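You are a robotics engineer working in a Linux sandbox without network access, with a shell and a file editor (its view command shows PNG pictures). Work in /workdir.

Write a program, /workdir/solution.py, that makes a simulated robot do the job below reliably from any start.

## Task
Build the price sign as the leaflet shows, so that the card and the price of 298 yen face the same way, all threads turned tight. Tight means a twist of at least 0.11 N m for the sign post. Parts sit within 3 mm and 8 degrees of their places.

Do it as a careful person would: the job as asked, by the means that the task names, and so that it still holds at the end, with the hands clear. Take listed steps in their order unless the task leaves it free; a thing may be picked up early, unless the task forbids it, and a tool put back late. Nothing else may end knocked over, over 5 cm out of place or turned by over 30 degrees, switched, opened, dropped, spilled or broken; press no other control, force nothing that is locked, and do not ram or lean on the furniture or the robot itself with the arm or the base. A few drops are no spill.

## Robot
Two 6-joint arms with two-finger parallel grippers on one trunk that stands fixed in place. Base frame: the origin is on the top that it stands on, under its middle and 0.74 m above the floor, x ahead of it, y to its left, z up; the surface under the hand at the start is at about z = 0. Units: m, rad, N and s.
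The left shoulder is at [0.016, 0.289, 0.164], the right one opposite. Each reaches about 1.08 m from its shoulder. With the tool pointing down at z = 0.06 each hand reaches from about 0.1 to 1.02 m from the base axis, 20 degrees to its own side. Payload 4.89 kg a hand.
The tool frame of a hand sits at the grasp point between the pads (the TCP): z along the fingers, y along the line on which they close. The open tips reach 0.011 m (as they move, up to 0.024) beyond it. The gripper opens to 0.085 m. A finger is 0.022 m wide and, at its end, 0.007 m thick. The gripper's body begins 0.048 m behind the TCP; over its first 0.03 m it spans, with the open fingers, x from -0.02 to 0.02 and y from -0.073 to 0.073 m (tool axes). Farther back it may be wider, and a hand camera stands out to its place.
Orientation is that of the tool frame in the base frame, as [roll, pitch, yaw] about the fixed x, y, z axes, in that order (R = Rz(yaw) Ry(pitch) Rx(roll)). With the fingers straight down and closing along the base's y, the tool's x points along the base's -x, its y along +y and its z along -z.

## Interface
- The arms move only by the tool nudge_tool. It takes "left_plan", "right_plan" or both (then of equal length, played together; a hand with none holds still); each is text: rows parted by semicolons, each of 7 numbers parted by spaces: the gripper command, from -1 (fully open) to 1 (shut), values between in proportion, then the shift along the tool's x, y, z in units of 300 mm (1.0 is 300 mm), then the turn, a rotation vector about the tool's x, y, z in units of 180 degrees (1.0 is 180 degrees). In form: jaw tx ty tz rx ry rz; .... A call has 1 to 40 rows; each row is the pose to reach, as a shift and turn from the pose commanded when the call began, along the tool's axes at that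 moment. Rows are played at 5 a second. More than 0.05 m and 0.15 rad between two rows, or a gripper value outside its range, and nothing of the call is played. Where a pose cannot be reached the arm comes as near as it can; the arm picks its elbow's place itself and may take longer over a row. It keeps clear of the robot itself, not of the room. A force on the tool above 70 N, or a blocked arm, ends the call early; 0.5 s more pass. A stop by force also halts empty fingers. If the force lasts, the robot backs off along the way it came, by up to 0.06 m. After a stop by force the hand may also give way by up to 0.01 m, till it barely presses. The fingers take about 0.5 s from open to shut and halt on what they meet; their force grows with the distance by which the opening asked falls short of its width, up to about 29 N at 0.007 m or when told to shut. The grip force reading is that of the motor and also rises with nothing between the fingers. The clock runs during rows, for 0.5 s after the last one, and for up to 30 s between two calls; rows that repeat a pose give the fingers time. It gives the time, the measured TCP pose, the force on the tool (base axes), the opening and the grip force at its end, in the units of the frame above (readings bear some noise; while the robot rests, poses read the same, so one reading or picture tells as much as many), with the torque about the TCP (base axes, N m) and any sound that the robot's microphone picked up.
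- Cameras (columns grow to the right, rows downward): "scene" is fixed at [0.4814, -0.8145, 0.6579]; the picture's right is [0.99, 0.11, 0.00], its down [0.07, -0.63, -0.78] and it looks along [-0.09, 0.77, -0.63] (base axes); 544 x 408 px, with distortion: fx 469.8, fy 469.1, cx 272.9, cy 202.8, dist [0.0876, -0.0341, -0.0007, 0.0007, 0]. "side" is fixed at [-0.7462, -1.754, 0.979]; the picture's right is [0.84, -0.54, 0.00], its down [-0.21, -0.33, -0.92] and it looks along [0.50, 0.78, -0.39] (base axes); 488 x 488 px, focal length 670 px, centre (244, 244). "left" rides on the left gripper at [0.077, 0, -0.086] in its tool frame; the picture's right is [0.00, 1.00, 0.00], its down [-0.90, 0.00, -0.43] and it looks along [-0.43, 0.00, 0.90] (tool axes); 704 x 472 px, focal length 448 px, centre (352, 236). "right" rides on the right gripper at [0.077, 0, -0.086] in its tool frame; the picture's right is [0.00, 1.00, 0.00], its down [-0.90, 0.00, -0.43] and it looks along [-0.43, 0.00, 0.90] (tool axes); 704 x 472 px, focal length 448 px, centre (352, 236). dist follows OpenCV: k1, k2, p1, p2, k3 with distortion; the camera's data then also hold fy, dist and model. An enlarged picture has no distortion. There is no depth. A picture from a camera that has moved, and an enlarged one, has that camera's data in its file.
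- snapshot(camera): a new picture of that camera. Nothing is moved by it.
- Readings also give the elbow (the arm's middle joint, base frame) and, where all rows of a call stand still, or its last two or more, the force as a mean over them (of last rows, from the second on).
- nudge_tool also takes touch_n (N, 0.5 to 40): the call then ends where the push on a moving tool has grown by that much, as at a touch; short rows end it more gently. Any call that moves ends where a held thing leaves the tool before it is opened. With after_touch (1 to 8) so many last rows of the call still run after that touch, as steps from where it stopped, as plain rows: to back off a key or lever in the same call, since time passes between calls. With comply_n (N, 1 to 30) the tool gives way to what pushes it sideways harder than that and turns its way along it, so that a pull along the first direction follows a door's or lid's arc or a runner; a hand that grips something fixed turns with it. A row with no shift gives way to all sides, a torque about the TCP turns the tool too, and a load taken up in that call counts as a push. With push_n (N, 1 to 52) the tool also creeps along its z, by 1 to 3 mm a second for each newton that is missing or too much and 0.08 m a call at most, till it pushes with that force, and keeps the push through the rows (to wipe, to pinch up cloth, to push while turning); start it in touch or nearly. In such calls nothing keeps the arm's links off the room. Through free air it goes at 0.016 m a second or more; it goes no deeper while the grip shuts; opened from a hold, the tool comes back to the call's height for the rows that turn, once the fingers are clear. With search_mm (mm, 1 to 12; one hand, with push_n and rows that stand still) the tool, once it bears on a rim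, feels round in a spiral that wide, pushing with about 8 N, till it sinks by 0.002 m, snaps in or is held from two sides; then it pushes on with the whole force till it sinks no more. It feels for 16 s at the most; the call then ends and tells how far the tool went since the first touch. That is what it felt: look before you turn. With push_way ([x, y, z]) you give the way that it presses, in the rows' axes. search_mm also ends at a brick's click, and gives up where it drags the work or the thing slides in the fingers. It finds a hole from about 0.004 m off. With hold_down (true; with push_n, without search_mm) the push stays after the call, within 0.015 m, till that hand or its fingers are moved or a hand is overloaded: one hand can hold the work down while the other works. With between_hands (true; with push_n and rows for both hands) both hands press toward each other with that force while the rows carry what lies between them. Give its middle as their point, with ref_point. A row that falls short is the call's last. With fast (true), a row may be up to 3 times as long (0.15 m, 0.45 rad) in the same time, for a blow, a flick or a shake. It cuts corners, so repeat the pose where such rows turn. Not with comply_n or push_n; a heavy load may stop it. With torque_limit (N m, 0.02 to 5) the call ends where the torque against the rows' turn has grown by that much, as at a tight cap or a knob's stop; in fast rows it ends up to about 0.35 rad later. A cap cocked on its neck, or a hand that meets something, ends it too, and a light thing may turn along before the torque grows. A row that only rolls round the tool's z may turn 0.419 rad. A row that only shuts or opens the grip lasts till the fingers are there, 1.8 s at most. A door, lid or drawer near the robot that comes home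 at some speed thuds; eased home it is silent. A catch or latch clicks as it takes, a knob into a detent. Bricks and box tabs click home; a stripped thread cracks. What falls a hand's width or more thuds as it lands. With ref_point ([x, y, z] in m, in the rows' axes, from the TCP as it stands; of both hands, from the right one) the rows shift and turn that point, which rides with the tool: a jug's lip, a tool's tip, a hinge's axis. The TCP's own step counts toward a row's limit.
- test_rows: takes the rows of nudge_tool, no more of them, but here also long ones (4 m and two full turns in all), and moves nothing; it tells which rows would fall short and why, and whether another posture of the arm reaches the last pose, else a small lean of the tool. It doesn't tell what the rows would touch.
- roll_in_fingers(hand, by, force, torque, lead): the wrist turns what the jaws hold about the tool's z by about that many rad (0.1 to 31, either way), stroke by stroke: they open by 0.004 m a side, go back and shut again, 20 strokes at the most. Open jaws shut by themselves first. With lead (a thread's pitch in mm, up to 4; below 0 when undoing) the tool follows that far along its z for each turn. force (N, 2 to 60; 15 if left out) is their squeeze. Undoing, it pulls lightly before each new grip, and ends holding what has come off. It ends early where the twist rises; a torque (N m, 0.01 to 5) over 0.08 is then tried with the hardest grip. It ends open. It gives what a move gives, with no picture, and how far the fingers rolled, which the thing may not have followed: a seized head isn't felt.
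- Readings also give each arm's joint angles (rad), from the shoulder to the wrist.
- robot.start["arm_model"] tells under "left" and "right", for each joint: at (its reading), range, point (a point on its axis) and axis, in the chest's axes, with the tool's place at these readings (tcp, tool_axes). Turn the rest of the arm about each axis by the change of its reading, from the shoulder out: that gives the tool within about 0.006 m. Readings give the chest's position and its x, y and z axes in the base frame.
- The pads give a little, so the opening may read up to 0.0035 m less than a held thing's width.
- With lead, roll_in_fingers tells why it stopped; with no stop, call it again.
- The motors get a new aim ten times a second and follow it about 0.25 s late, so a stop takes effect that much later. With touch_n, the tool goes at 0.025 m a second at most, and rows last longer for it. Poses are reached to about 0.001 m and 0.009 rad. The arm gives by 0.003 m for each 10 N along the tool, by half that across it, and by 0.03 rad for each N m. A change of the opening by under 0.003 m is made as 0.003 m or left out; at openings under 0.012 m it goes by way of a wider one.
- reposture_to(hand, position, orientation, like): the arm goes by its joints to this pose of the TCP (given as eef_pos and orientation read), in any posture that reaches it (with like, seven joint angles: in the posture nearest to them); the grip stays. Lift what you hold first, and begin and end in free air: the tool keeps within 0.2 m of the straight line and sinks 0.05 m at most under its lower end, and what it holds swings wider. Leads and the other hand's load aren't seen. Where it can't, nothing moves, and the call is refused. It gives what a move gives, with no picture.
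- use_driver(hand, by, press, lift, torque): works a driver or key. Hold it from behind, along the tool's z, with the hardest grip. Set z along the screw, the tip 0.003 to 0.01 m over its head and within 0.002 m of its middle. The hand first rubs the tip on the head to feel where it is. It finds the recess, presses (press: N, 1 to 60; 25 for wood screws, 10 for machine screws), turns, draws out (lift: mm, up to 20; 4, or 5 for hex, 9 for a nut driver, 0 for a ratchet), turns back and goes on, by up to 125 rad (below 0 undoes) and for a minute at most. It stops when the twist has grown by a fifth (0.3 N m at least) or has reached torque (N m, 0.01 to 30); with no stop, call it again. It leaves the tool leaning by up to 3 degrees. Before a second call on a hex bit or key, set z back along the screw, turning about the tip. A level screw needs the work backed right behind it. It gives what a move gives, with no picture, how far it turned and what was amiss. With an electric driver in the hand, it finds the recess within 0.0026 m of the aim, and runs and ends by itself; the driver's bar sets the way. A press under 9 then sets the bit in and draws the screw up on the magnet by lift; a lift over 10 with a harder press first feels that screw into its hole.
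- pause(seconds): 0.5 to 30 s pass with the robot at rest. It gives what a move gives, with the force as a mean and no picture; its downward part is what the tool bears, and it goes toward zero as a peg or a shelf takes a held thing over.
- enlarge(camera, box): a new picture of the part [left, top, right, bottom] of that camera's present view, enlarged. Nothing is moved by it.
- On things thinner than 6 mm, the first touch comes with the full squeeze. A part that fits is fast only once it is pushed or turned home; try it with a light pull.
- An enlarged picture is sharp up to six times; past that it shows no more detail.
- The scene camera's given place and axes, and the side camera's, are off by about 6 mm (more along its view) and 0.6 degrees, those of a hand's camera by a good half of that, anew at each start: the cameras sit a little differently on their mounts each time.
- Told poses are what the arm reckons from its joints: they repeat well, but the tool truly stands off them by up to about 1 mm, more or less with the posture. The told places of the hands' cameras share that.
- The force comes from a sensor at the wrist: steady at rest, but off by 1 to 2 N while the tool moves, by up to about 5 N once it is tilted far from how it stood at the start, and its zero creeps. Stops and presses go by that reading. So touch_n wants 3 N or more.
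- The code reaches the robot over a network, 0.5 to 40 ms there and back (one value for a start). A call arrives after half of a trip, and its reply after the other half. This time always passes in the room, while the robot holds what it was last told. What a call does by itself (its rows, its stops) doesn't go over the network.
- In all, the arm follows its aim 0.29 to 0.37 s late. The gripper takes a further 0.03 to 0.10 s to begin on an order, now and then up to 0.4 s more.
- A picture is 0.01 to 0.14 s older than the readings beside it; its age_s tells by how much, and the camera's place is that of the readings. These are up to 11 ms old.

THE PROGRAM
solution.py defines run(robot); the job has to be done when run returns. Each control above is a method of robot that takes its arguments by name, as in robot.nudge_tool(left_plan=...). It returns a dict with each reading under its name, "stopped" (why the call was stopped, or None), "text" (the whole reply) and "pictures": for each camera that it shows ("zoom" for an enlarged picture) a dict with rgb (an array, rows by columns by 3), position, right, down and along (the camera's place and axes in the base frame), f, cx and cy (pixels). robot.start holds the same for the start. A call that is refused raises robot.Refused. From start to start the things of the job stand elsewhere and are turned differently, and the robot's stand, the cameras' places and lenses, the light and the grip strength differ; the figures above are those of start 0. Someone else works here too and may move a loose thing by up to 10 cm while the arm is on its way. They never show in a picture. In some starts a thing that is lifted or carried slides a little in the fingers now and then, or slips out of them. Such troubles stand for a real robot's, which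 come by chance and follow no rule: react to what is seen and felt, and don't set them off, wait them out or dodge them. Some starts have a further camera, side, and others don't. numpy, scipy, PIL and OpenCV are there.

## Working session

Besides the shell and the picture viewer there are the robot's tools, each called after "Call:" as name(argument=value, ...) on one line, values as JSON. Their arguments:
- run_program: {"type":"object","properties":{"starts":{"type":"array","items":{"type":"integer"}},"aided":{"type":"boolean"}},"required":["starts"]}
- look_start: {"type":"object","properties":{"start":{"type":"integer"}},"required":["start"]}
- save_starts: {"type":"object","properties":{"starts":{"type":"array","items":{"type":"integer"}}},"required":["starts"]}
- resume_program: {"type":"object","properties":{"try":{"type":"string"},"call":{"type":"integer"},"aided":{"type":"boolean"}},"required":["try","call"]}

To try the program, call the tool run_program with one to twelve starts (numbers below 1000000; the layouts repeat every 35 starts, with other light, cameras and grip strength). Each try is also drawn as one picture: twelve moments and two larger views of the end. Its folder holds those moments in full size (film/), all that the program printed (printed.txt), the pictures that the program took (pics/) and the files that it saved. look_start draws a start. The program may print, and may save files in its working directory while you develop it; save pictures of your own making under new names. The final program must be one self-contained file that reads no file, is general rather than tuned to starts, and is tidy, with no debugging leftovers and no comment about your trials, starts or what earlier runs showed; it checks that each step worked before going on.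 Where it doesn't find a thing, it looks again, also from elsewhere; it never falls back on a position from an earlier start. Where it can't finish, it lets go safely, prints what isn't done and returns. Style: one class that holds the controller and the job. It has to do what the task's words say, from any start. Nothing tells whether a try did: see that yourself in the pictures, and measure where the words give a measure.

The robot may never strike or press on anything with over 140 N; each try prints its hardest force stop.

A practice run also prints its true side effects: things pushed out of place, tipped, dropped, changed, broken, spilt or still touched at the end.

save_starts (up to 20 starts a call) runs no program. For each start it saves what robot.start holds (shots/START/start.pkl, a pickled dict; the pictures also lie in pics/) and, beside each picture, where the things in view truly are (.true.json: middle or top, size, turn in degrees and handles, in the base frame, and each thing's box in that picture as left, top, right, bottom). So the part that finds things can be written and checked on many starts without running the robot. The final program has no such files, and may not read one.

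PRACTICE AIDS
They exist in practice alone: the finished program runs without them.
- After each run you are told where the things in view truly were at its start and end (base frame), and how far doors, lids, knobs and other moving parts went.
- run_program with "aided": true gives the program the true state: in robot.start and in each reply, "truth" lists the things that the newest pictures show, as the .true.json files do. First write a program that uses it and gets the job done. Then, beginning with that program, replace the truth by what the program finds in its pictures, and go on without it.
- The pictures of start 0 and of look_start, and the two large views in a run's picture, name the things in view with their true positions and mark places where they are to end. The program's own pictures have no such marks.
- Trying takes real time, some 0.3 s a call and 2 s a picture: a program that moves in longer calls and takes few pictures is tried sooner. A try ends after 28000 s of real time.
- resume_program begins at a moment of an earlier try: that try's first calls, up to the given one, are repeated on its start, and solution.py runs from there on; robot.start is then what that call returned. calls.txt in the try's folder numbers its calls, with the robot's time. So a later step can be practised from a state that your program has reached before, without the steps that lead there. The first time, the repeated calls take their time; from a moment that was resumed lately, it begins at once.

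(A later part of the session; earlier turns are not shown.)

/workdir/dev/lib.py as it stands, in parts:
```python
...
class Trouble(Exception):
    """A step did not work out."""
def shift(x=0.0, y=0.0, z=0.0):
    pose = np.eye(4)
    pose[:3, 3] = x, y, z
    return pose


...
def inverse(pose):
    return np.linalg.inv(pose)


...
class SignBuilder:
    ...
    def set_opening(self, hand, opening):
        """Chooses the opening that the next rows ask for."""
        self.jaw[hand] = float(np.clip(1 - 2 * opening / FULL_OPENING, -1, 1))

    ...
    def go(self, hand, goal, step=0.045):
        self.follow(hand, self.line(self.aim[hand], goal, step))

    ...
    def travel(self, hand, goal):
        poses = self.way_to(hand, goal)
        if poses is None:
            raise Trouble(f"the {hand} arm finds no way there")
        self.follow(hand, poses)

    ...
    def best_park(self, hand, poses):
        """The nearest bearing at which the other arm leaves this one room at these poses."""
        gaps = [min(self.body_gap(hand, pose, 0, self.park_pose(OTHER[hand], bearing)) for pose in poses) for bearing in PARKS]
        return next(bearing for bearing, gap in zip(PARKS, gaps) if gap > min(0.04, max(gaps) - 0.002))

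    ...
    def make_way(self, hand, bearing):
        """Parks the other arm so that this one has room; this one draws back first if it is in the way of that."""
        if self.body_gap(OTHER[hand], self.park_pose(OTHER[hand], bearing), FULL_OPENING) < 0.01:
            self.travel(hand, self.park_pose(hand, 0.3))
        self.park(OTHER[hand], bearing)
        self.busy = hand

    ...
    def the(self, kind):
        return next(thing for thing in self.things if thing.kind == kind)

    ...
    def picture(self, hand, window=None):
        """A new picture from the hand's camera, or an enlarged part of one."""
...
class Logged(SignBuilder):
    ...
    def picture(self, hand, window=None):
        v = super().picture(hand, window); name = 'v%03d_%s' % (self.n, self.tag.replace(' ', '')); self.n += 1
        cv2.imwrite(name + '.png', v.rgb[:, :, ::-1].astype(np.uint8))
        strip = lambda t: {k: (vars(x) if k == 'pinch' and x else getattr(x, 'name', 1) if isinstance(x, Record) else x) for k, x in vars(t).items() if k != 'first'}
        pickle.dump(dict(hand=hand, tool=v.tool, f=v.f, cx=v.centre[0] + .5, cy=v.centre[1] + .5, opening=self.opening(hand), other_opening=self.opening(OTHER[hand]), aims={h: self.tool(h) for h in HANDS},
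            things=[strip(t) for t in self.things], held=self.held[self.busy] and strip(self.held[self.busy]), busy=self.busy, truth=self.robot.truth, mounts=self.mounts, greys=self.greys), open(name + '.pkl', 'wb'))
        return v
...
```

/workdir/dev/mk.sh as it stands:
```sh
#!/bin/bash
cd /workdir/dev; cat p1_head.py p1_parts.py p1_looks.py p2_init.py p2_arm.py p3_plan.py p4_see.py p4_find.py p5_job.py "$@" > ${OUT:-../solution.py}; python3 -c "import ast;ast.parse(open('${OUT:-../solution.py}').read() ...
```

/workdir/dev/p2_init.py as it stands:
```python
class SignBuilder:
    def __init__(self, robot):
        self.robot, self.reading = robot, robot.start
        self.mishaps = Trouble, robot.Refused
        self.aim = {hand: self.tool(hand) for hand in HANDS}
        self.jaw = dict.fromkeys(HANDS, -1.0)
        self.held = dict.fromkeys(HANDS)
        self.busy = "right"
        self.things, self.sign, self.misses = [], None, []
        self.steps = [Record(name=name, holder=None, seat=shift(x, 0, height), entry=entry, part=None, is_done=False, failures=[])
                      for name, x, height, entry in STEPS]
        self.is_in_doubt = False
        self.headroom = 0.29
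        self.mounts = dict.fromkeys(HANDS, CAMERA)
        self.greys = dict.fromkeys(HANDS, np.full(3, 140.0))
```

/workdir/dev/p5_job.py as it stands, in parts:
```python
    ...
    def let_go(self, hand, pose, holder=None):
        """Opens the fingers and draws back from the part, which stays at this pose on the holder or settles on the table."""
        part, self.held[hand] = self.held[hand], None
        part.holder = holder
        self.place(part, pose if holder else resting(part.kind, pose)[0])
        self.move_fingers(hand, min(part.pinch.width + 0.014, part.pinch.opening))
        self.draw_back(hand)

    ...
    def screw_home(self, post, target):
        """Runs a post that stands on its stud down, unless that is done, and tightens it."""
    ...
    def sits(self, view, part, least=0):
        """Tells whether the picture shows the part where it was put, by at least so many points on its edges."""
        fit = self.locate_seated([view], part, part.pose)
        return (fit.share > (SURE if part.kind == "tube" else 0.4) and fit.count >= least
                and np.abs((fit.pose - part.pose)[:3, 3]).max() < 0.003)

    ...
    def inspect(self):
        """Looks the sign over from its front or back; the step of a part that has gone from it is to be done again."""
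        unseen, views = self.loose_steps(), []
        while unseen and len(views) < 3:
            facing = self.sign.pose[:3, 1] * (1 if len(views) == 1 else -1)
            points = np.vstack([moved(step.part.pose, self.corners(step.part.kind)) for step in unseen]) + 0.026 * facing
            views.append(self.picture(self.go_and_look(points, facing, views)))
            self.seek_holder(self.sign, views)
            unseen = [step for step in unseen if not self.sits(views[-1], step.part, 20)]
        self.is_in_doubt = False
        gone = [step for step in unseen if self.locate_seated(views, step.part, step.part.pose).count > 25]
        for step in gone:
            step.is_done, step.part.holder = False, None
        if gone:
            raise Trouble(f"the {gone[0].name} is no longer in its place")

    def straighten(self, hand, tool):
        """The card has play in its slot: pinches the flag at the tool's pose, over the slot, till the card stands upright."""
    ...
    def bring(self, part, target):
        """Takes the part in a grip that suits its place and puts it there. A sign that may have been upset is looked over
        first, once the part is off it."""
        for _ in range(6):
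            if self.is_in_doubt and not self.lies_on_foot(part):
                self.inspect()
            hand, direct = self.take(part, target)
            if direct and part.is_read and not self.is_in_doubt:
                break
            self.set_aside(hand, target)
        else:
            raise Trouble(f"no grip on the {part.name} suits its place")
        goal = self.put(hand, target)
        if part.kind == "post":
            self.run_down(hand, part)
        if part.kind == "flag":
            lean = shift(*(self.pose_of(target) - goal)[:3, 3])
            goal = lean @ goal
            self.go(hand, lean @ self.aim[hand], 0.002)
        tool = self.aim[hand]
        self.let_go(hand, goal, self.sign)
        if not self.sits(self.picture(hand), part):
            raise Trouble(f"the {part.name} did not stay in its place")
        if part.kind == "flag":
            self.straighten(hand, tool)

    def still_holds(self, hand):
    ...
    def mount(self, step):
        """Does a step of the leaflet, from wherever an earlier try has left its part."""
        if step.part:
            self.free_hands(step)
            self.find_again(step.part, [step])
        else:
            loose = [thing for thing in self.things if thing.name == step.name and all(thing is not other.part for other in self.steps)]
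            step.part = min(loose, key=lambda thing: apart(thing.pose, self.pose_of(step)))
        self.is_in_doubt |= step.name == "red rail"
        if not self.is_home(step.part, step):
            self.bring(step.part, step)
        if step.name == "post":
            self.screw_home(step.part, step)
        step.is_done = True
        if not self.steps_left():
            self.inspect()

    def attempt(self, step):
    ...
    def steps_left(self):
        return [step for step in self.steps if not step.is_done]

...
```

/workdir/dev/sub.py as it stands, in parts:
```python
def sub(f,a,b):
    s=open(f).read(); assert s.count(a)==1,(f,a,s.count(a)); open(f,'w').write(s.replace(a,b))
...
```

```bash
cd /workdir/dev; cat p2_arm.py; grep -n "def make_way" -B2 -A22 p3_plan.py; grep -n "def draw_back" -A14 p3_plan.py p5_job.py p2_arm.py | head -30
```

```text
    # ------------------------------------------------------------------ the robot's body

    @staticmethod
    def arm_shape(hand, tool):
        """The arm with its tool at this pose: spheres for its links, those to keep off things, and the wrist's roll;
        None if out of reach."""
        mirror = MIRROR[hand]
        along, across = tool[:3, 2] * mirror, tool[:3, 0] * mirror
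        wrist = tool[:3, 3] * mirror - HAND_LENGTH * along
        span = np.hypot(*(wrist - ARM_BASE)[:2])
        if span < WRIST_OFFSET + 0.03:
            return None
        pan = np.arctan2(*(wrist - ARM_BASE)[1::-1]) - np.arcsin(WRIST_OFFSET / span)
        out, side = np.array([np.cos(pan), np.sin(pan), 0]), np.array([-np.sin(pan), np.cos(pan), 0])
        link = unit(np.cross(along, side))
        knuckle = wrist - WRIST_LINK * link
        u, v = (knuckle - ARM_BASE) @ out, (knuckle - ARM_BASE)[2]
        cosine = (u * u + v * v - UPPER_ARM ** 2 - FOREARM ** 2) / (2 * UPPER_ARM * FOREARM)
        if not -0.95 < cosine < 0.97 or abs(along @ side) > 0.9:
            return None
        bend = np.arccos(cosine)
        lift = np.arctan2(u, v) - np.arctan2(FOREARM * np.sin(bend), UPPER_ARM + FOREARM * cosine)
        if lift < -1.55 or abs(pan) > 2.8:
            return None
        elbow = ARM_BASE + UPPER_ARM * (np.sin(lift) * out + np.cos(lift) * UP)
        near = np.vstack([beads(ARM_BASE * [1, 1, 0.1], ARM_BASE * [1, 1, 0.2], 0.08, 1),
                          beads(ARM_BASE * [1, 1, 0.45], ARM_BASE * [1, 1, 1.12], 0.06, 4),
                          beads(ARM_BASE + 0.04 * side, ARM_BASE + 0.158 * side, 0.06, 5),
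                          beads(ARM_BASE + 0.138 * side, elbow + 0.138 * side, 0.052, 12)])
        middle = np.vstack([beads(elbow + 0.02 * side, elbow + 0.147 * side, 0.056, 4),
                            beads(elbow + 0.007 * side, knuckle - 0.127 * side, 0.04, 11)])
        far = np.vstack([beads(knuckle - 0.147 * side, knuckle, 0.042, 5),
                         beads(knuckle - 0.02 * link, wrist, 0.042, 4),
                         beads(wrist - 0.02 * along, wrist + 0.1 * along, 0.042, 4)])
        for spheres in (near, middle, far):
            spheres[:, :3] *= mirror
        roll = np.arctan2(np.cross(-link, across) @ along, -link @ across)
        return Record(near=near, middle=middle, far=far, bulk=np.vstack([middle + [0, 0, 0, 0.025], far]), roll=roll)

    @staticmethod
    def tip_reach(opening):
        """How far the finger tips stand out beyond the TCP; they swing on links."""
        sine = 0.635 - (FULL_OPENING - opening) / 2 / 0.05715
        return 0.011 + 0.05715 * (np.sqrt(1 - sine ** 2) - 0.7725)

    def hand_shape(self, tool, opening):
        """Spheres for the fingers, the gripper's body and the camera."""
        half, tip = opening / 2, self.tip_reach(opening)
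        pads = [(x, half + 0.0035, tip - depth, 0.005) for x in (-0.006, 0, 0.006) for depth in (0.005, 0.014)]
        pads += [(0, half + 0.006, tip - 0.026, 0.011)]
        links = [(0, half + 0.012, tip - 0.046, 0.015), (0, half * 0.75 + 0.025, tip - 0.062, 0.016),
                 (0, half * 0.3 + 0.04, -0.08, 0.02)]
        spheres = np.array([(x, side * y, z, r) for x, y, z, r in pads + links for side in (-1, 1)]
                           + [(0, 0, -0.068, 0.022), (0, 0, -0.095, 0.03), (0, 0, -0.13, 0.04),
                              (0.082, 0, -0.1, 0.019), (0.055, 0, -0.113, 0.014), (-0.043, 0, -0.103, 0.024)])
        spheres[:, :3] = moved(tool, spheres[:, :3])
        return spheres

    @staticmethod
    def gap_between(a, b):
        distances = np.linalg.norm(a[:, None, :3] - b[None, :, :3], axis=2)
        return (distances - a[:, None, 3] - b[None, :, 3]).min()

    def body_gap(self, hand, tool, opening, other_tool=None):
        """The room to spare between this arm and itself, the trunk and the other arm."""
        arm = self.arm_shape(hand, tool)
        if arm is None or abs(arm.roll) > 2.95:
            return -1.0
        gripper = self.hand_shape(tool, opening)
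        moving = np.vstack([arm.near[9:], arm.middle, arm.far, gripper])
        gaps = [self.gap_between(np.vstack([arm.far, gripper]), arm.near) - 0.033,
                self.gap_between(gripper[-3:], arm.middle) - 0.01,
                self.gap_between(moving, TRUNK) - 0.01]
        other_tool = self.aim[OTHER[hand]] if other_tool is None else other_tool
        other = self.arm_shape(OTHER[hand], other_tool)
        if other is not None:
            spheres = [other.near, other.middle, other.far, self.hand_shape(other_tool, FULL_OPENING)]
            gaps.append(self.gap_between(moving, np.vstack(spheres)) - 0.05)
        return min(gaps)

    # ------------------------------------------------------------------ moving

    def tool(self, hand):
        """The measured pose of the tool."""
        pose = shift(*self.reading[hand + "_eef_pos"])
        pose[:3, :3] = Rotation.from_euler("xyz", self.reading[hand + "_orientation"]).as_matrix()
        return pose

    def opening(self, hand):
        return self.reading[hand + "_grip_width"]

    def force(self, hand):
        return np.array(self.reading[hand + "_ft_force"])

    def keep_reading(self, hand, reply):
        """Takes a reply over and keeps the commanded pose within one step of the controller from the measured one."""
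        self.reading = reply
        tool, aim = self.tool(hand), self.aim[hand]
        slack = 0.0 if reply["stopped"] else 1.0
        offset = np.clip(aim[:3, 3] - tool[:3, 3], -0.0008 * slack, 0.0008 * slack)
        twist = np.clip(rotation_vector(inverse(tool) @ aim), -0.006 * slack, 0.006 * slack)
        self.aim[hand] = shift(*offset) @ tool @ turn(*twist)
        if self.held[hand]:
            self.held[hand].pose = tool @ self.held[hand].grip

    def plan(self, hand, poses):
        """The poses as rows for the controller, under the name that it takes them by."""
        back = inverse(self.aim[hand])
        rows = [[self.jaw[hand], *(back @ pose)[:3, 3] / 0.3, *rotation_vector(back @ pose) / np.pi] for pose in poses]
        return {hand + "_plan": "; ".join(" ".join(f"{value:.6f}" for value in row) for row in rows)}

    def play(self, hand, poses, **options):
        """Moves the tool through the poses, a row each, and tells why it stopped, if it did."""
        for first in range(0, len(poses), 40):
            chunk = poses[first:first + 40]
            reply = self.robot.nudge_tool(**self.plan(hand, chunk), **options)
            self.aim[hand] = chunk[-1]
            if first + 40 >= len(poses) or reply["stopped"]:
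                self.keep_reading(hand, reply)
                return reply["stopped"]

    def set_opening(self, hand, opening):
        """Chooses the opening that the next rows ask for."""
        self.jaw[hand] = float(np.clip(1 - 2 * opening / FULL_OPENING, -1, 1))

    def move_fingers(self, hand, opening):
        self.set_opening(hand, opening)
        self.play(hand, [self.aim[hand]] * 2)

    @staticmethod
    def line(start, goal, step=0.045, spin=None, pivot=None):
        """Poses from start to goal: straight, or round the pivot; spin is the turn about the upright."""
        if spin is None:
            spin = rotation_vector(goal @ inverse(start))[2]
        rest = rotation_vector(inverse(start) @ turn(z=-spin) @ goal)
        a, b = start[:3, 3], goal[:3, 3]
        length = np.linalg.norm(b - a)
        if pivot is not None:
            from_pivot, to_pivot = complex(*(a - pivot)[:2]), complex(*(b - pivot)[:2])
            sweep = np.log(to_pivot / from_pivot)
            length = np.hypot(abs(sweep) * max(abs(from_pivot), abs(to_pivot)), b[2] - a[2])
        count = int(np.ceil(max(length / step, (abs(spin) + np.linalg.norm(rest)) / 0.135, 1)))
        shares = np.arange(1, count + 1) / count
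        if count > 1:
            shares = np.r_[0.4 / count, shares[:-1], 1 - 0.4 / count, 1]
        poses = []
        for share in shares:
            pose = turn(z=spin * share) @ start @ turn(*rest * share)
            pose[:3, 3] = a + (b - a) * share
            if pivot is not None:
                point = from_pivot * np.exp(sweep * share)
                pose[:2, 3] = pivot[:2] + [point.real, point.imag]
            poses.append(pose)
        return poses

    @staticmethod
    def at_height(pose, height):
        return shift(z=height - pose[2, 3]) @ pose

    def follow(self, hand, poses):
        """Moves through free air and settles at the last pose."""
        goal = poses[-1]
        for _ in range(3):
            stopped = self.play(hand, poses + [goal])
            miss = np.linalg.norm((self.tool(hand) - goal)[:3, 3])
            if stopped or miss > 0.03:
                break
            if miss < 0.002:
                return
            poses = self.line(self.aim[hand], goal)
        raise Trouble(f"the {hand} arm did not get there ({stopped or 'out of reach'})")

    def go(self, hand, goal, step=0.045):
        self.follow(hand, self.line(self.aim[hand], goal, step))

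    def draw_back(self, hand):
        """Backs the empty hand out along its fingers, or as much upward as it takes to keep clear."""
        start = self.aim[hand]
        goals = [shift(*0.06 * unit(share * UP - (1 - share) * start[:3, 2])) @ start for share in (0, 0.35, 0.7, 1)]
        goal = max(goals, key=lambda goal: min(*self.travel_gaps(hand, goal)[:2], 0))
        self.play(hand, self.line(start, goal, 0.02) + [goal])

151-            self.travel(hand, self.park_pose(hand, bearing))
152-
153:    def make_way(self, hand, bearing):
154-        """Parks the other arm so that this one has room; this one draws back first if it is in the way of that."""
155-        if self.body_gap(OTHER[hand], self.park_pose(OTHER[hand], bearing), FULL_OPENING) < 0.01:
156-            self.travel(hand, self.park_pose(hand, 0.3))
157-        self.park(OTHER[hand], bearing)
158-        self.busy = hand
159-
160-    # ------------------------------------------------------------------ choosing grips
161-
162-    @staticmethod
163-    def stand_off(grasp):
164-        """The pose from which a part is looked at and approached."""
165-        return shift(z=0.03) @ grasp @ shift(z=-0.085)
166-
167-    def grasp_gap(self, way, part, other_tool):
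168-        gap = 1.0
169-        for pose in (way.tool, shift(z=0.03) @ way.tool, self.stand_off(way.tool)):
170-            gap = min(gap, self.work_gap(way.hand, pose, way.pinch.opening, other_tool, part))
171-            if gap < -0.03 or gap < 0 and self.room_gap(self.hand_shape(pose, way.pinch.opening), part) < 0:
172-                return -1.0
173-        return gap
174-
175-    def placing(self, hand, part, hold, goal, turns, other_tool=None):
p2_arm.py:176:    def draw_back(self, hand):
p2_arm.py-177-        """Backs the empty hand out along its fingers, or as much upward as it takes to keep clear."""
p2_arm.py-178-        start = self.aim[hand]
p2_arm.py-179-        goals = [shift(*0.06 * unit(share * UP - (1 - share) * start[:3, 2])) @ start for share in (0, 0.35, 0.7, 1)]
p2_arm.py-180-        goal = max(goals, key=lambda goal: min(*self.travel_gaps(hand, goal)[:2], 0))
p2_arm.py-181-        self.play(hand, self.line(start, goal, 0.02) + [goal])
p2_arm.py-182-
```

```bash
cd /workdir/dev; sed -n 1,158p p3_plan.py; grep -n "straighten" p*.py x_*.py
```

```text
    # ------------------------------------------------------------------ keeping clear

    @staticmethod
    @cache
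    def corners(kind, spacing=0.03):
        """Points all over the boxes that hold a part."""
        points = []
        for *middle, a, b, c, _ in SHAPES[kind]:
            spans = [np.linspace(-half, half, 2 + int(2 * half / spacing)) for half in (a, b, c)]
            points += [np.add(middle, point) for point in product(*spans)]
        return np.array(points)

    @staticmethod
    def distance_to(thing, points):
        """How far each point lies outside the thing."""
        solids = SHAPES[thing.kind]
        local = np.abs(((points - thing.pose[:3, 3]) @ thing.pose[:3, :3])[:, None] - solids[:, :3])
        out = local - solids[:, 3:6]
        to_drum = np.hypot(local[..., 0], local[..., 1]) - solids[:, 3]
        out[..., :2] = np.where(solids[:, 6:] > 0, np.stack([to_drum, np.full_like(to_drum, -1)], -1), out[..., :2])
        return (np.linalg.norm(np.maximum(out, 0), axis=2) + np.minimum(out.max(2), 0)).min(1)

    def room_gap(self, spheres, but=None):
        """The least distance from the spheres to the things on the table."""
        gap = 1.0
        for thing in self.things:
            reach = np.linalg.norm(spheres[:, :3] - thing.pose[:3, 3], axis=1).min()
            if thing is not but and reach < (0.45 if thing.kind == "leaflet" else 0.25):
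                spare = 0.012 if thing.kind == "leaflet" else 0.0
                gap = min(gap, (self.distance_to(thing, spheres[:, :3]) - spheres[:, 3]).min() - spare)
        return gap

    def gap_around(self, part, pose, spacing=0.03):
        """The least distance from a part at this pose to the other things."""
        return self.room_gap(np.pad(moved(pose, self.corners(part.kind, spacing)), ((0, 0), (0, 1))), part)

    def work_gap(self, hand, tool, opening, other_tool, but):
        """The room to spare for a hand at work on a part; below 0, the pose will not do."""
        body = self.body_gap(hand, tool, opening, other_tool)
        if body < -0.03:
            return body
        spheres = np.vstack([self.hand_shape(tool, opening), self.arm_shape(hand, tool).bulk])
        height = spheres[:, 2] - spheres[:, 3]
        return min(body, self.room_gap(spheres, but) - 0.003, height.min() + 0.02, height[FINGER_BEADS:].min() - 0.008)

    def travel_gaps(self, hand, tool):
        """The room around the arm and its load: to the robot, to the things, and to the table."""
        part = self.held[hand]
        opening = part.pinch.width if part else max(self.opening(hand), (1 - self.jaw[hand]) / 2 * FULL_OPENING)
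        body = self.body_gap(hand, tool, opening)
        if body <= -1:
            return np.full(3, -1.0)
        arm = self.arm_shape(hand, tool)
        spheres = np.vstack([self.hand_shape(tool, opening), arm.bulk])
        if part:
            load = np.pad(moved(tool @ part.grip, self.corners(part.kind)), ((0, 0), (0, 1)))
            other = self.arm_shape(OTHER[hand], self.aim[OTHER[hand]])
            body = min(body, self.gap_between(load, np.vstack([TRUNK, arm.near, other.near])) - 0.015)
            spheres = np.vstack([spheres, load])
        return np.array([body, self.room_gap(spheres, part), (spheres[:, 2] - spheres[:, 3]).min()])

    def way_up(self, hand, pose, height, slack):
        """Key poses from this one to the height, first back or aside if the arm's own base or its reach calls for it."""
        floor = np.minimum(self.travel_gaps(hand, pose), (0, 0.015, 0)) - (slack, 0.003, 0.003)
        outward = unit((pose[:3, 3] - ARM_BASE * MIRROR[hand]) * [1, 1, 0])
        steps = [moved(turn(z=angle), outward * far) for far in (0.06, 0.14) for angle in (0, 0.7, -0.7, 1.4, -1.4, np.pi)]
        steps = [np.zeros(3), -0.06 * pose[:3, 2], *steps, *(step + 0.05 * UP for step in steps)]
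        if (part := self.held[hand]) and self.gap_around(part, pose @ part.grip, 0.01) < 0.007:
            # A load that all but touches something moves off it first, so as not to drag it along.
            steps.sort(key=lambda step: -min(self.gap_around(part, shift(*0.02 * unit(step)) @ pose @ part.grip, 0.01), 0.012))
        for step in steps:
            aside = shift(*step) @ pose
            keys = [pose, aside, self.at_height(aside, max(height, aside[2, 3]))]
            if self.travel_gaps(hand, keys[2])[0] > -0.035 and all(
                    (self.travel_gaps(hand, between) >= floor).all() for between in self.through(keys, 0.02)):
                return keys
        return None

    def through(self, keys, step):
        legs = [self.line(a, b, step) for a, b in zip(keys, keys[1:]) if not np.allclose(a, b, atol=1e-4)]
        return [pose for leg in legs for pose in leg]

    def route(self, hand, start, goal, slack):
        """Poses that rise, cross over clear of the robot and the things, and sink to the goal."""
        base, step = ARM_BASE * MIRROR[hand], 0.035 if self.held[hand] else 0.045
        spin = wrapped(heading(goal @ turn(z=np.pi / 2)) - heading(start @ turn(z=np.pi / 2)))
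        for height in LEVELS:
            up, down = self.way_up(hand, start, height, slack), self.way_up(hand, goal, height, slack)
            if up is None or down is None:
                continue
            ends = np.minimum(self.travel_gaps(hand, up[-1]), self.travel_gaps(hand, down[-1]))
            floor = (max(min(ends[0], 0), -0.02) - slack, 0.05 - 2 * slack if self.held[hand] else 0.025, 0.11)
            for pivot, extra in product((None, base, base - [0.15, 0, 0]), (0, -np.sign(spin) * 2 * np.pi)):
                across = self.line(up[-1], down[-1], step, spin + extra, pivot)
                if all((self.travel_gaps(hand, pose) >= floor).all() for pose in across):
                    return self.through(up, step) + across + self.through(down[::-1], step)
        return None

    def way_to(self, hand, goal):
        """Poses of a clear route, by way of a pose ahead of the arm if there is no direct one; None if there is none."""
        ahead = [self.park_pose(hand, bearing) for bearing in (0.9, 0.3, -0.4)]
        detours = [[]] + [[pose] for pose in ahead if self.travel_gaps(hand, pose)[0] > 0]
        for slack in (0.003, 0.015):
            if all(any(self.way_up(hand, end, height, slack) for height in LEVELS) for end in (self.aim[hand], goal)):
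                for stops in detours:
                    keys = [self.aim[hand], *stops, goal]
                    legs = [self.route(hand, a, b, slack) for a, b in zip(keys, keys[1:])]
                    if None not in legs:
                        return sum(legs, [])
        return None

    def way_within_reach(self, hand, goal):
        """The same for a goal that may lie where the arm does not get."""
        return self.way_to(hand, goal) if self.travel_gaps(hand, goal)[0] > -0.008 else None

    def travel(self, hand, goal):
        poses = self.way_to(hand, goal)
        if poses is None:
            raise Trouble(f"the {hand} arm finds no way there")
        self.follow(hand, poses)

    @contextmanager
    def supposing(self, *parts):
        """Lets a plan change what is known of the hands and these parts, and takes it all back."""
        aim, held, states = dict(self.aim), dict(self.held), [dict(vars(part)) for part in parts]
        try:
            yield
        finally:
            self.aim, self.held = aim, held
            for part, state in zip(parts, states):
                vars(part).update(state)

    def suppose_parked(self, hand, bearing):
        """Goes on planning as if way had been made for the hand."""
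        if self.body_gap(OTHER[hand], self.park_pose(OTHER[hand], bearing), FULL_OPENING) < 0.01:
            self.aim[hand] = self.park_pose(hand, 0.3)
        self.aim[OTHER[hand]] = self.park_pose(OTHER[hand], bearing)

    @staticmethod
    def park_pose(hand, bearing):
        place = (ARM_BASE * [1, 1, 0] + 0.42 * np.array([np.cos(bearing), np.sin(bearing), 1])) * MIRROR[hand]
        return flat(*place, bearing * MIRROR[hand][1]) @ DOWN

    def best_park(self, hand, poses):
        """The nearest bearing at which the other arm leaves this one room at these poses."""
        gaps = [min(self.body_gap(hand, pose, 0, self.park_pose(OTHER[hand], bearing)) for pose in poses) for bearing in PARKS]
        return next(bearing for bearing, gap in zip(PARKS, gaps) if gap > min(0.04, max(gaps) - 0.002))

    def park(self, hand, bearing=PARKS[0]):
        if not np.allclose(self.aim[hand], self.park_pose(hand, bearing), atol=0.02):
            self.travel(hand, self.park_pose(hand, bearing))

    def make_way(self, hand, bearing):
        """Parks the other arm so that this one has room; this one draws back first if it is in the way of that."""
        if self.body_gap(OTHER[hand], self.park_pose(OTHER[hand], bearing), FULL_OPENING) < 0.01:
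            self.travel(hand, self.park_pose(hand, 0.3))
        self.park(OTHER[hand], bearing)
        self.busy = hand
p5_job.py:511:    def straighten(self, hand, tool):
p5_job.py:552:            self.straighten(hand, tool)
x_log.py:56:    def straighten(self, h, tool):
x_log.py:57:        self.tagged('straight', super().straighten, h, tool); self.log('  STRAIGHT', self.shares(), self.err('card', self.the('card').pose))
```

```bash
cd /workdir/dev; python3 - <<'E'
from sub import *
sub('p5_job.py','''    def straighten(self, hand, tool):
        """The card has play in its slot: pinches the flag at the tool's pose, over the slot, till the card stands upright."""
        card = self.the("card")
        for _ in range(3):
''','''    def straighten(self, hand, hold):
        """The card has play in its slot: pinches the flag as it was held, over the slot, till the card stands upright."""
        card, tool = self.the("card"), self.sign.pose @ hold
        if np.linalg.norm((self.aim[hand] - tool)[:3, 3]) > 0.07:
            self.make_way(hand, self.best_park(hand, [tool]))
            self.set_opening(hand, 0.03)
            self.travel(hand, tool @ shift(z=-0.06))
        for _ in range(3):
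''')
sub('p5_job.py','''            self.go(hand, lean @ self.aim[hand], 0.002)
        tool = self.aim[hand]
        self.let_go(hand, goal, self.sign)
        if not self.sits(self.picture(hand), part):
            raise Trouble(f"the {part.name} did not stay in its place")
        if part.kind == "flag":
            self.straighten(hand, tool)
''','''            self.go(hand, lean @ self.aim[hand], 0.002)
            self.flag_hold = hand, inverse(self.sign.pose) @ self.aim[hand]
        self.let_go(hand, goal, self.sign)
        if not self.sits(self.picture(hand), part):
            raise Trouble(f"the {part.name} did not stay in its place")
''')
sub('p5_job.py','''            self.screw_home(step.part, step)
        step.is_done = True
''','''            self.screw_home(step.part, step)
        if self.steps_left() == [step] and self.flag_hold:
            self.straighten(*self.flag_hold)
        step.is_done = True
''')
sub('p2_init.py','''        self.is_in_doubt = False
''','''        self.is_in_doubt, self.flag_hold = False, None
''')
E
cat > x_cap.py <<'E'
class CapLoser(Loser):
    def survey(self):
        super().survey(); self.tip = self.fail = False; self.lose.pop(8)
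Logged = CapLoser
E
grep -n "def straighten" -A22 p5_job.py; OUT=lib.py ./mk.sh x_log.py; timeout 500 python3 dry.py 0 3 2>&1 | tail -5; ./mk.sh p6_run.py; python3 tidy.py; wc -l ../solution.py
```

```text
511:    def straighten(self, hand, hold):
512-        """The card has play in its slot: pinches the flag as it was held, over the slot, till the card stands upright."""
513-        card, tool = self.the("card"), self.sign.pose @ hold
514-        if np.linalg.norm((self.aim[hand] - tool)[:3, 3]) > 0.07:
515-            self.make_way(hand, self.best_park(hand, [tool]))
516-            self.set_opening(hand, 0.03)
517-            self.travel(hand, tool @ shift(z=-0.06))
518-        for _ in range(3):
519-            fit = self.locate_seated([self.picture(hand)], card, card.pose)
520-            if fit.share < 0.5 or abs(fit.lean) < 0.02:
521-                return
522-            self.set_opening(hand, 0.03)
523-            self.go(hand, tool @ shift(z=-0.05))
524-            self.go(hand, tool, 0.01)
525-            for opening in (0, 0.008, 0.026):
526-                self.move_fingers(hand, opening)
527-            self.go(hand, tool @ shift(z=-0.06), 0.02)
528-
529-    def lies_on_foot(self, part):
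530-        return not part.holder and self.distance_to(self.sign, moved(part.pose, self.corners(part.kind)) * [1, 1, 0]).min() < 0.012
531-
532-    def bring(self, part, target):
533-        """Takes the part in a grip that suits its place and puts it there. A sign that may have been upset is looked over
3 ok cpu 34 tile 8:rB0; tile yen:rB12 ASIDE; tile yen:rB0; flag:lB0
unused ['run']
attrs never read set()
2036 lines; longest 137 over 140: 0 over 120: 82
[]
2036 ../solution.py
```

```bash
cd /workdir/dev; ./mk.sh x_log.py x_lose.py x_cap.py
```

```text
(no output)
```

Call:
run_program(starts=[356,360,361], aided=true)

```text
start 356: the program ran to its end; ended at 1296 s after 509 calls; force stops 0; side effects: none; picture: runs/047_start356/film.png
truly, at the start (base frame, m): spacer tube middle [0.306, -0.256, 0.026], turned 98.0 degrees; red end cap middle [0.439, -0.278, 0.013], turned -179.0 degrees; spacer tube middle [0.371, -0.331, 0.026], turned -123.0 degrees; red end cap middle [0.294, -0.094, 0.013], turned -112.0 degrees; black price rail middle [0.241, 0.335, 0.011], turned -87.0 degrees; red card rail middle [0.445, 0.189, 0.011], turned -86.0 degrees; yen tile middle [0.35, 0.526, 0.034], turned -92.0 degrees; eight tile middle [0.346, 0.426, 0.034], turned -92.0 degrees; two tile middle [0.344, 0.376, 0.034], turned -92.0 degrees; nine tile middle [0.342, 0.326, 0.034], turned -92.0 degrees; croquette card middle [0.436, 0.429, 0.051], turned -87.0 degrees; orange offer flag middle [0.294, -0.323, 0.033], turned -50.0 degrees; sign post middle [0.414, -0.134, 0.088], turned 114.0 degrees; sign post middle [0.446, -0.207, 0.088], turned 114.0 degrees; price sign leaflet middle [0.639, -0.103, 0.133], turned -87.0 degrees;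 card rack middle [0.437, 0.429, 0.01], turned -87.0 degrees
truly, at the end (base frame, m): spacer tube middle [0.36, 0.215, 0.098], turned 100.0 degrees; red end cap middle [0.359, 0.005, 0.159], turned 99.0 degrees; spacer tube middle [0.36, 0.006, 0.098], turned -153.0 degrees; red end cap middle [0.36, 0.215, 0.159], turned -142.0 degrees; black price rail middle [0.359, 0.111, 0.061], turned -90.0 degrees; red card rail middle [0.36, 0.11, 0.135], turned -90.0 degrees; yen tile middle [0.359, 0.047, 0.084], turned -91.0 degrees; eight tile middle [0.359, 0.089, 0.084], turned -90.0 degrees; two tile middle [0.36, 0.175, 0.084], turned -90.0 degrees; nine tile middle [0.36, 0.133, 0.084], turned -90.0 degrees; croquette card middle [0.36, 0.109, 0.175], turned -90.0 degrees; orange offer flag middle [0.36, 0.109, 0.241], turned -90.0 degrees; sign post middle [0.36, 0.215, 0.086], turned 150.0 degrees; sign post middle [0.359, 0.005, 0.086], turned 119.0 degrees; tasting cup middle [0.344, -0.68, 0.025], turned 90.0 degrees; clay teapot middle [0.193, -0.807, 0.032], turned 0.0 degrees

start 360: the program ran to its end; ended at 2229 s after 670 calls; force stops 0; side effects: none; picture: runs/047_start360/film.png
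truly, at the start (base frame, m): spacer tube middle [0.4, -0.409, 0.026], turned -91.0 degrees; red end cap middle [0.147, -0.206, 0.013], turned -91.0 degrees; spacer tube middle [0.492, -0.477, 0.026], turned 24.0 degrees; red end cap middle [0.506, -0.272, 0.013], turned 16.0 degrees; black price rail middle [0.459, -0.054, 0.011], turned -83.0 degrees; red card rail middle [0.171, -0.094, 0.011], turned 31.0 degrees; yen tile middle [0.303, 0.29, 0.034], turned -98.0 degrees; eight tile middle [0.289, 0.191, 0.034], turned -98.0 degrees; two tile middle [0.282, 0.142, 0.034], turned -98.0 degrees; nine tile middle [0.275, 0.092, 0.034], turned -98.0 degrees; croquette card middle [0.488, 0.193, 0.051], turned -100.0 degrees; orange offer flag middle [0.33, -0.6, 0.033], turned 0.0 degrees; sign post middle [0.301, -0.354, 0.088], turned 92.0 degrees; sign post middle [0.304, -0.434, 0.088], turned 92.0 degrees; price sign leaflet middle [0.643, -0.203, 0.133], turned -91.0 degrees; card rack middle [0.489, 0.192, 0.01], turned -100.0 degrees
truly, at the end (base frame, m): spacer tube middle [0.363, 0.018, 0.098], turned -34.0 degrees; red end cap middle [0.363, 0.018, 0.159], turned -75.0 degrees; spacer tube middle [0.373, -0.192, 0.098], turned 117.0 degrees; red end cap middle [0.373, -0.192, 0.159], turned -72.0 degrees; black price rail middle [0.368, -0.087, 0.061], turned -87.0 degrees; red card rail middle [0.368, -0.087, 0.135], turned 93.0 degrees; yen tile middle [0.371, -0.152, 0.084], turned -87.0 degrees; eight tile middle [0.369, -0.109, 0.084], turned -87.0 degrees; two tile middle [0.365, -0.023, 0.084], turned -87.0 degrees; nine tile middle [0.367, -0.066, 0.084], turned -87.0 degrees; croquette card middle [0.37, -0.088, 0.175], turned -87.0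 degrees; orange offer flag middle [0.373, -0.088, 0.241], turned 92.0 degrees; sign post middle [0.363, 0.018, 0.086], turned 150.0 degrees; sign post middle [0.373, -0.192, 0.086], turned 153.0 degrees; tasting cup middle [0.344, -0.88, 0.025], turned 90.0 degrees; tasting cup middle [0.262, -0.88, 0.025], turned 90.0 degrees

start 361: the program ran to its end; ended at 1441 s after 518 calls; force stops 1, the hardest at 85 N; side effects: none; picture: runs/047_start361/film.png
truly, at the start (base frame, m): spacer tube middle [0.463, -0.296, 0.026], turned 2.0 degrees; red end cap middle [0.354, -0.223, 0.013], turned -172.0 degrees; spacer tube middle [0.336, -0.296, 0.026], turned 31.0 degrees; red end cap middle [0.254, -0.345, 0.013], turned 51.0 degrees; black price rail middle [0.245, -0.009, 0.011], turned 72.0 degrees; red card rail middle [0.084, -0.2, 0.011], turned 12.0 degrees; yen tile middle [0.235, 0.368, 0.034], turned -93.0 degrees; eight tile middle [0.229, 0.268, 0.034], turned -93.0 degrees; two tile middle [0.226, 0.218, 0.034], turned -93.0 degrees; nine tile middle [0.223, 0.168, 0.034], turned -93.0 degrees; croquette card middle [0.516, 0.294, 0.051], turned -102.0 degrees; orange offer flag middle [0.134, -0.304, 0.033], turned 51.0 degrees; sign post middle [0.481, -0.12, 0.088], turned 87.0 degrees; sign post middle [0.477, -0.2, 0.088], turned 87.0 degrees; price sign leaflet middle [0.646, -0.112, 0.133], turned -88.0 degrees; peg block middle [0.479, -0.16, 0.012], turned -93.0 degrees
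truly, at the end (base frame, m): spacer tube middle [0.36, -0.095, 0.098], turned 2.0 degrees; red end cap middle [0.36, 0.116, 0.159], turned -108.0 degrees; spacer tube middle [0.359, 0.116, 0.098], turned 34.0 degrees; red end cap middle [0.36, -0.095, 0.159], turned 21.0 degrees; black price rail middle [0.36, 0.011, 0.061], turned 90.0 degrees; red card rail middle [0.36, 0.01, 0.135], turned -90.0 degrees; yen tile middle [0.36, -0.053, 0.084], turned -90.0 degrees; eight tile middle [0.36, -0.01, 0.084], turned -90.0 degrees; two tile middle [0.36, 0.076, 0.084], turned -90.0 degrees; nine tile middle [0.36, 0.032, 0.084], turned -90.0 degrees; croquette card middle [0.36, 0.01, 0.175], turned -90.0 degrees; orange offer flag middle [0.36, 0.01, 0.241], turned -90.0 degrees; sign post middle [0.36, 0.115, 0.086], turned 90.0 degrees; sign post middle [0.36, -0.095, 0.086], turned 65.0 degrees; tasting cup middle [0.344, -0.78, 0.025], turned 90.0 degrees; tasting cup middle [0.262, -0.78, 0.025], turned 90.0 degrees
```

```bash
cd /workdir; for r in runs/047_*; do echo == $r; grep -E "REMOVING|INSPECT|INSP .* NO|TROUBLE|tight |STOP|BUILT|FAIL|STRAIGHT|SOUND|SOUGHT|SEEKHOLDER" $r/log.txt | cut -c1-200; done
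```

```text
== runs/047_start356
222 c85 v22   tight left z-0.02 n11 16 14 21 18 23 23 24 35
365 c129 v27   tight left z0.04 n7 14 19 15 14 14 24 28
494 c182 v38   STOP stopped in row 12 (left hand): the held thing left the tool; the commanded pose is now the measured one
494 c182 v38   SOUND {'heard': 'thud'}
494 c182 v38 TROUBLE tile 9: the left arm did not get there (stopped in row 12 (left hand): the held thing left the tool; the commanded pose is now the measured one)
496 c184 v38 SEEKHOLDER tile rack
499 c186 v39 SEEKHOLDER foot
529 c191 v41 SOUGHT tile 9 [0.345 0.285 0.   ] -> [0.342 0.325 0.006] up 1.00 on tile rack true-est [-0.8 -1.8 -0.0] tilt 3
550 c193 v42 INSPECT 1
554 c195 v43 SEEKHOLDER foot
558 c197 v44   INSP tile 2 NO 0.00/0 [0.0 0.0 0.0] true-est [0.7 4.0 -0.0] tilt 0
563 c199 v45 SEEKHOLDER foot
746 c287 v67 INSPECT 6
754 c290 v68 SEEKHOLDER foot
763 c292 v69   INSP tile 2 NO 0.00/0 [0.0 0.0 0.0] true-est [-0.7 1.8 -0.0] tilt 0
763 c292 v69   INSP tile 9 NO 0.00/0 [0.0 -0.0 0.0] true-est [-1.5 1.3 -0.0] tilt 0
763 c292 v69   INSP tile 8 NO 0.00/0 [0.0 0.0 0.0] true-est [-0.3 -0.1 -0.0] tilt 0
763 c292 v69   INSP tile yen NO 0.00/0 [0.0 0.0 0.0] true-est [-1.1 -0.6 -0.0] tilt 0
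763 c292 v69   INSP tube NO 0.00/0 [0.0 0.0 0.0] true-est [1.2 1.9 -0.0] tilt 0
763 c292 v69   INSP tube NO 0.00/0 [0.0 0.0 0.0] true-est [-0.8 0.4 -0.0] tilt 0
773 c294 v70 SEEKHOLDER foot
942 c378 v92 REMOVING cap
991 c399 v96   STOP stopped in row 18 (right hand): the held thing left the tool; the commanded pose is now the measured one
991 c399 v96   SOUND {'heard': 'thud'}
991 c399 v96 TROUBLE flag: the right arm did not get there (stopped in row 18 (right hand): the held thing left the tool; the commanded pose is now the measured one)
1010 c405 v98 SOUGHT flag [ 0.316 -0.166  0.   ] -> [ 0.3   -0.174  0.011] up -0.14 on None true-est [-0.2 -0.4 1.2] tilt 98
1010 c405 v98 INSPECT 4
1026 c407 v99 SEEKHOLDER foot
1026 c407 v99   INSP cap NO 0.24/33 [0.1 0.1 0.5] true-est [-100.1 -81.8 -148.0] tilt 90
1034 c409 v100 SEEKHOLDER foot
1034 c409 v100   INSP cap NO 0.00/32 [0.0 -0.0 0.0] true-est [-99.5 -81.4 -148.0] tilt 90
1042 c411 v101 SEEKHOLDER foot
1042 c411 v101   INSP cap NO 0.00/30 [0.0 0.0 0.0] true-est [-99.5 -81.5 -148.0] tilt 90
1042 c411 v101 TROUBLE flag: the cap is no longer in its place
1042 c411 v101 SEEKHOLDER foot
1054 c415 v103 SOUGHT cap [0.36  0.004 0.146] -> [0.286 0.114 0.011] up 0.00 on None true-est [0.0 -0.6 -0.8] tilt 90
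1054 c415 v103 INSPECT 3
1066 c417 v104 SEEKHOLDER foot
1158 c452 v114 SOUGHT flag [ 0.3   -0.174  0.011] -> [ 0.3   -0.174  0.011] up -0.14 on None true-est [-0.1 -0.4 1.2] tilt 98
1282 c506 v128   STRAIGHT 0.89/102 0.35/109 0.68/92 true-est [-0.4 0.0 0.0] tilt 0
1282 c506 v128 INSPECT 5
1288 c508 v129 SEEKHOLDER foot
1296 c509 v129 BUILT The sign is built.
== runs/047_start360
247 c90 v22   tight right z-0.00 n12 18 19 17 19 22 22 30 32
439 c174 v28   tight right z0.07 n18 12 15 10 13 15 22 35 24 | z0.09 n3 23 27 27
729 c305 v57 INSPECT 6
736 c307 v58 SEEKHOLDER foot
819 c345 v68   STOP stopped in row 7 (left hand): the held thing left the tool; the commanded pose is now the measured one
819 c345 v68 TROUBLE cap: the left arm did not get there (stopped in row 7 (left hand): the held thing left the tool; the commanded pose is now the measured one)
842 c354 v70 SOUGHT cap [ 0.147 -0.205  0.   ] -> [ 0.192 -0.161  0.011] up 0.00 on None true-est [0.0 -0.8 0.5] tilt 90
842 c354 v70 INSPECT 1
849 c356 v71 SEEKHOLDER foot
858 c358 v72   INSP red rail NO 0.00/0 [-0.0 0.0 0.0] true-est [-0.4 -1.1 0.0] tilt 0
866 c360 v73 SEEKHOLDER foot
1002 c421 v87 REMOVING cap
1073 c460 v95   STRAIGHT 1.00/96 0.30/105 0.43/88 true-est [-0.2 -1.2 0.0] tilt 0
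1073 c460 v95 INSPECT 5
1080 c462 v96 SEEKHOLDER foot
1089 c464 v97   INSP red rail NO 0.00/0 [0.0 0.0 0.0] true-est [0.1 -2.0 0.0] tilt 0
1089 c464 v97   INSP cap NO 0.00/0 [0.0 -0.0 0.0] true-est [-101.5 66.0 -148.0] tilt 90
1089 c464 v97   INSP cap NO 0.00/0 [0.0 -0.0 0.0] true-est [-0.9 -2.2 0.0] tilt 0
1089 c464 v97   INSP card NO 0.00/0 [0.0 0.0 0.0] true-est [0.1 -2.0 0.0] tilt 0
1089 c464 v97   INSP flag NO 0.00/0 [-0.0 0.0 0.0] true-est [-1.1 2.0 0.5] tilt 0
1100 c466 v98 SEEKHOLDER foot
1100 c466 v98   INSP cap NO 0.03/31 [-0.1 0.1 0.0] true-est [-101.5 65.9 -148.0] tilt 90
1100 c466 v98 TROUBLE flag: the cap is no longer in its place
1100 c466 v98 SEEKHOLDER foot
1128 c473 v101 SOUGHT cap [0.362 0.014 0.146] -> [0.363 0.124 0.011] up 0.00 on None true-est [0.0 1.1 -0.7] tilt 90
1128 c473 v101 INSPECT 4
1136 c475 v102 SEEKHOLDER foot
1141 c477 v103   INSP cap NO 1.00/2 [0.0 -0.0 -0.0] true-est [-0.3 -2.3 0.0] tilt 0
1141 c477 v103   INSP card NO 1.00/4 [1.5 -0.1 0.0] true-est [0.7 -2.3 0.0] tilt 0
1141 c477 v103   INSP flag NO 0.00/0 [0.0 0.0 0.0] true-est [-1.7 2.3 0.5] tilt 0
1147 c479 v104 SEEKHOLDER foot
1196 c483 v106   INSP cap NO 1.00/17 [-0.3 -0.3 0.2] true-est [-0.6 -1.1 0.0] tilt 0
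1196 c483 v106   INSP card NO 1.00/6 [0.1 0.0 0.0] true-est [0.4 -1.5 0.0] tilt 0
1196 c483 v106   INSP flag NO 0.00/0 [0.0 0.0 0.0] true-est [-1.4 1.5 0.5] tilt 0
1196 c483 v106 TROUBLE cap: the cap is no longer in its place
1202 c484 v106 SEEKHOLDER foot
1212 c488 v108 SOUGHT cap [0.363 0.124 0.011] -> [0.363 0.123 0.011] up 0.00 on None true-est [0.0 1.3 -0.4] tilt 90
1212 c488 v108 INSPECT 1
1218 c490 v109 SEEKHOLDER foot
1329 c502 v114   INSP red rail NO 1.00/2 [0.0 0.4 0.7] true-est [0.2 -1.2 0.0] tilt 0
1329 c502 v114 TROUBLE cap: the red rail is no longer in its place
1333 c503 v114 SEEKHOLDER foot
1380 c511 v117 SOUGHT red rail [ 0.361 -0.091  0.124] -> [ 0.361 -0.091  0.125] up 1.00 on foot true-est [0.4 -1.2 -1.2] tilt 0
1441 c525 v123 SEEKHOLDER foot
1462 c531 v126 SOUGHT cap [0.363 0.123 0.011] -> [0.362 0.124 0.011] up 0.00 on None true-est [0.0 -0.2 -0.6] tilt 90
1462 c531 v126 INSPECT 1
1468 c533 v127 SEEKHOLDER foot
1477 c535 v128   INSP red rail NO 0.00/0 [0.0 0.0 0.0] true-est [0.2 -0.5 -1.2] tilt 0
1486 c537 v129 SEEKHOLDER foot
1561 c559 v134 SEEKHOLDER foot
1727 c588 v146 TROUBLE cap: the cap is nowhere to be seen
1759 c589 v146 SEEKHOLDER foot
1788 c597 v149 SOUGHT cap [ 0.361 -0.196  0.146] -> [ 0.373 -0.193  0.148] up 1.00 on foot true-est [-0.6 -0.3 -1.5] tilt 0
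1788 c597 v149 SEEKHOLDER foot
1854 c605 v153 SOUGHT card [ 0.362 -0.091  0.13 ] -> [ 0.369 -0.089  0.13 ] up 1.00 on foot true-est [-0.6 0.8 -0.1] tilt 3
1887 c607 v154 SEEKHOLDER foot
2067 c630 v165 TROUBLE flag: the flag is nowhere to be seen
2098 c631 v165 SEEKHOLDER foot
2148 c640 v169 SOUGHT flag [ 0.362 -0.091  0.208] -> [ 0.37  -0.089  0.208] up 1.00 on foot true-est [-0.9 3.8 0.5] tilt 3
2198 c662 v172   STRAIGHT 0.79/91 0.35/117 0.99/99 true-est [-0.4 2.0 -0.1] tilt 3
2198 c662 v172 INSPECT 5
2205 c664 v173 SEEKHOLDER foot
2213 c666 v174   INSP cap NO 0.00/0 [0.0 -0.0 0.0] true-est [-1.3 -1.7 0.0] tilt 0
2213 c666 v174   INSP cap NO 1.00/10 [0.3 0.5 0.1] true-est [0.5 -0.1 -1.5] tilt 0
2213 c666 v174   INSP card NO 1.00/11 [0.7 0.1 0.0] true-est [0.8 3.0 -0.1] tilt 3
2222 c668 v175 SEEKHOLDER foot
2229 c670 v175 BUILT The sign is built.
== runs/047_start361
230 c77 v22   tight left z0.29 n7 13 13 11 18 12 37 25
373 c114 v27   tight left z0.22 n3 19 25 27
555 c196 v47   STOP stopped in row 5 (right hand): the held thing left the tool; the commanded pose is now the measured one
555 c196 v47 TROUBLE tile yen: the right arm did not get there (stopped in row 5 (right hand): the held thing left the tool; the commanded pose is now the measured one)
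559 c199 v47 SEEKHOLDER tile rack
588 c206 v49 SOUGHT tile yen [0.236 0.366 0.   ] -> [0.236 0.366 0.011] up 0.97 on None true-est [0.4 0.1 1.1] tilt 14
619 c209 v50 INSPECT 3
624 c212 v51 SEEKHOLDER foot
674 c227 v55   STOP stopped in row 2 (left hand): the force on the tool passed its limit at 85 N (the readings are from after the 
674 c227 v55 TROUBLE tile yen: the left arm did not get there (stopped in row 2 (left hand): the force on the tool passed its limit at 85 N (the readings are from after the stop); the commanded pose i
716 c242 v58 SEEKHOLDER tile rack
749 c248 v61 SOUGHT tile yen [0.228 0.219 0.006] -> [0.228 0.218 0.006] up 1.00 on tile rack true-est [0.5 0.4 -0.0] tilt 0
772 c250 v62 INSPECT 3
776 c252 v63 SEEKHOLDER foot
888 c305 v76 INSPECT 6
894 c307 v77 SEEKHOLDER foot
918 c318 v80   STOP stopped in row 13 (left hand): the held thing left the tool; the commanded pose is now the measured one
918 c318 v80   SOUND {'heard': 'thud'}
918 c318 v80 TROUBLE red rail: the left arm did not get there (stopped in row 13 (left hand): the held thing left the tool; the commanded pose is now the measured one)
923 c321 v80 SEEKHOLDER foot
943 c327 v82 SOUGHT red rail [ 0.172 -0.14   0.   ] -> [ 0.12  -0.179  0.   ] up 1.00 on None true-est [0.7 0.6 0.0] tilt 0
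956 c329 v83 INSPECT 6
963 c331 v84 SEEKHOLDER foot
1152 c416 v105 REMOVING cap
1203 c437 v109   STOP stopped in row 23 (right hand): the held thing left the tool; the commanded pose is now the measured one
1203 c437 v109   SOUND {'heard': 'thud'}
1203 c437 v109 TROUBLE flag: the right arm did not get there (stopped in row 23 (right hand): the held thing left the tool; the commanded pose is now the measured one)
1205 c439 v109 SEEKHOLDER foot
1226 c445 v112 SOUGHT flag [ 0.272 -0.111  0.   ] -> [ 0.27  -0.166  0.011] up -0.14 on None true-est [-0.4 -0.2 -0.1] tilt 98
1226 c445 v112 INSPECT 4
1246 c447 v113 SEEKHOLDER foot
1246 c447 v113   INSP cap NO 0.03/33 [-0.1 -0.0 -0.0] true-est [-94.9 32.2 -146.0] tilt 0
1253 c449 v114 SEEKHOLDER foot
1253 c449 v114   INSP cap NO 0.00/32 [0.0 -0.0 -0.0] true-est [-94.7 31.7 -146.0] tilt 0
1261 c451 v115 SEEKHOLDER foot
1261 c451 v115   INSP cap NO 0.03/31 [0.0 0.0 -0.0] true-est [-94.5 31.8 -146.0] tilt 0
1261 c451 v115 TROUBLE flag: the cap is no longer in its place
1261 c451 v115 SEEKHOLDER foot
1287 c458 v118 SOUGHT cap [0.36  0.115 0.146] -> [0.391 0.209 0.   ] up 1.00 on None true-est [-0.4 -0.6 0.0] tilt 0
1287 c458 v118 INSPECT 3
1295 c460 v119 SEEKHOLDER foot
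1329 c477 v123 SEEKHOLDER foot
1345 c481 v125 SOUGHT flag [ 0.27  -0.166  0.011] -> [ 0.27  -0.166  0.011] up -0.14 on None true-est [-0.1 -0.2 -0.2] tilt 98
1426 c514 v134   STRAIGHT 1.00/104 0.36/94 0.36/124 true-est [0.5 -0.1 0.0] tilt 0
1426 c514 v134 INSPECT 5
1433 c516 v135 SEEKHOLDER foot
1441 c518 v135 BUILT The sign is built.
```

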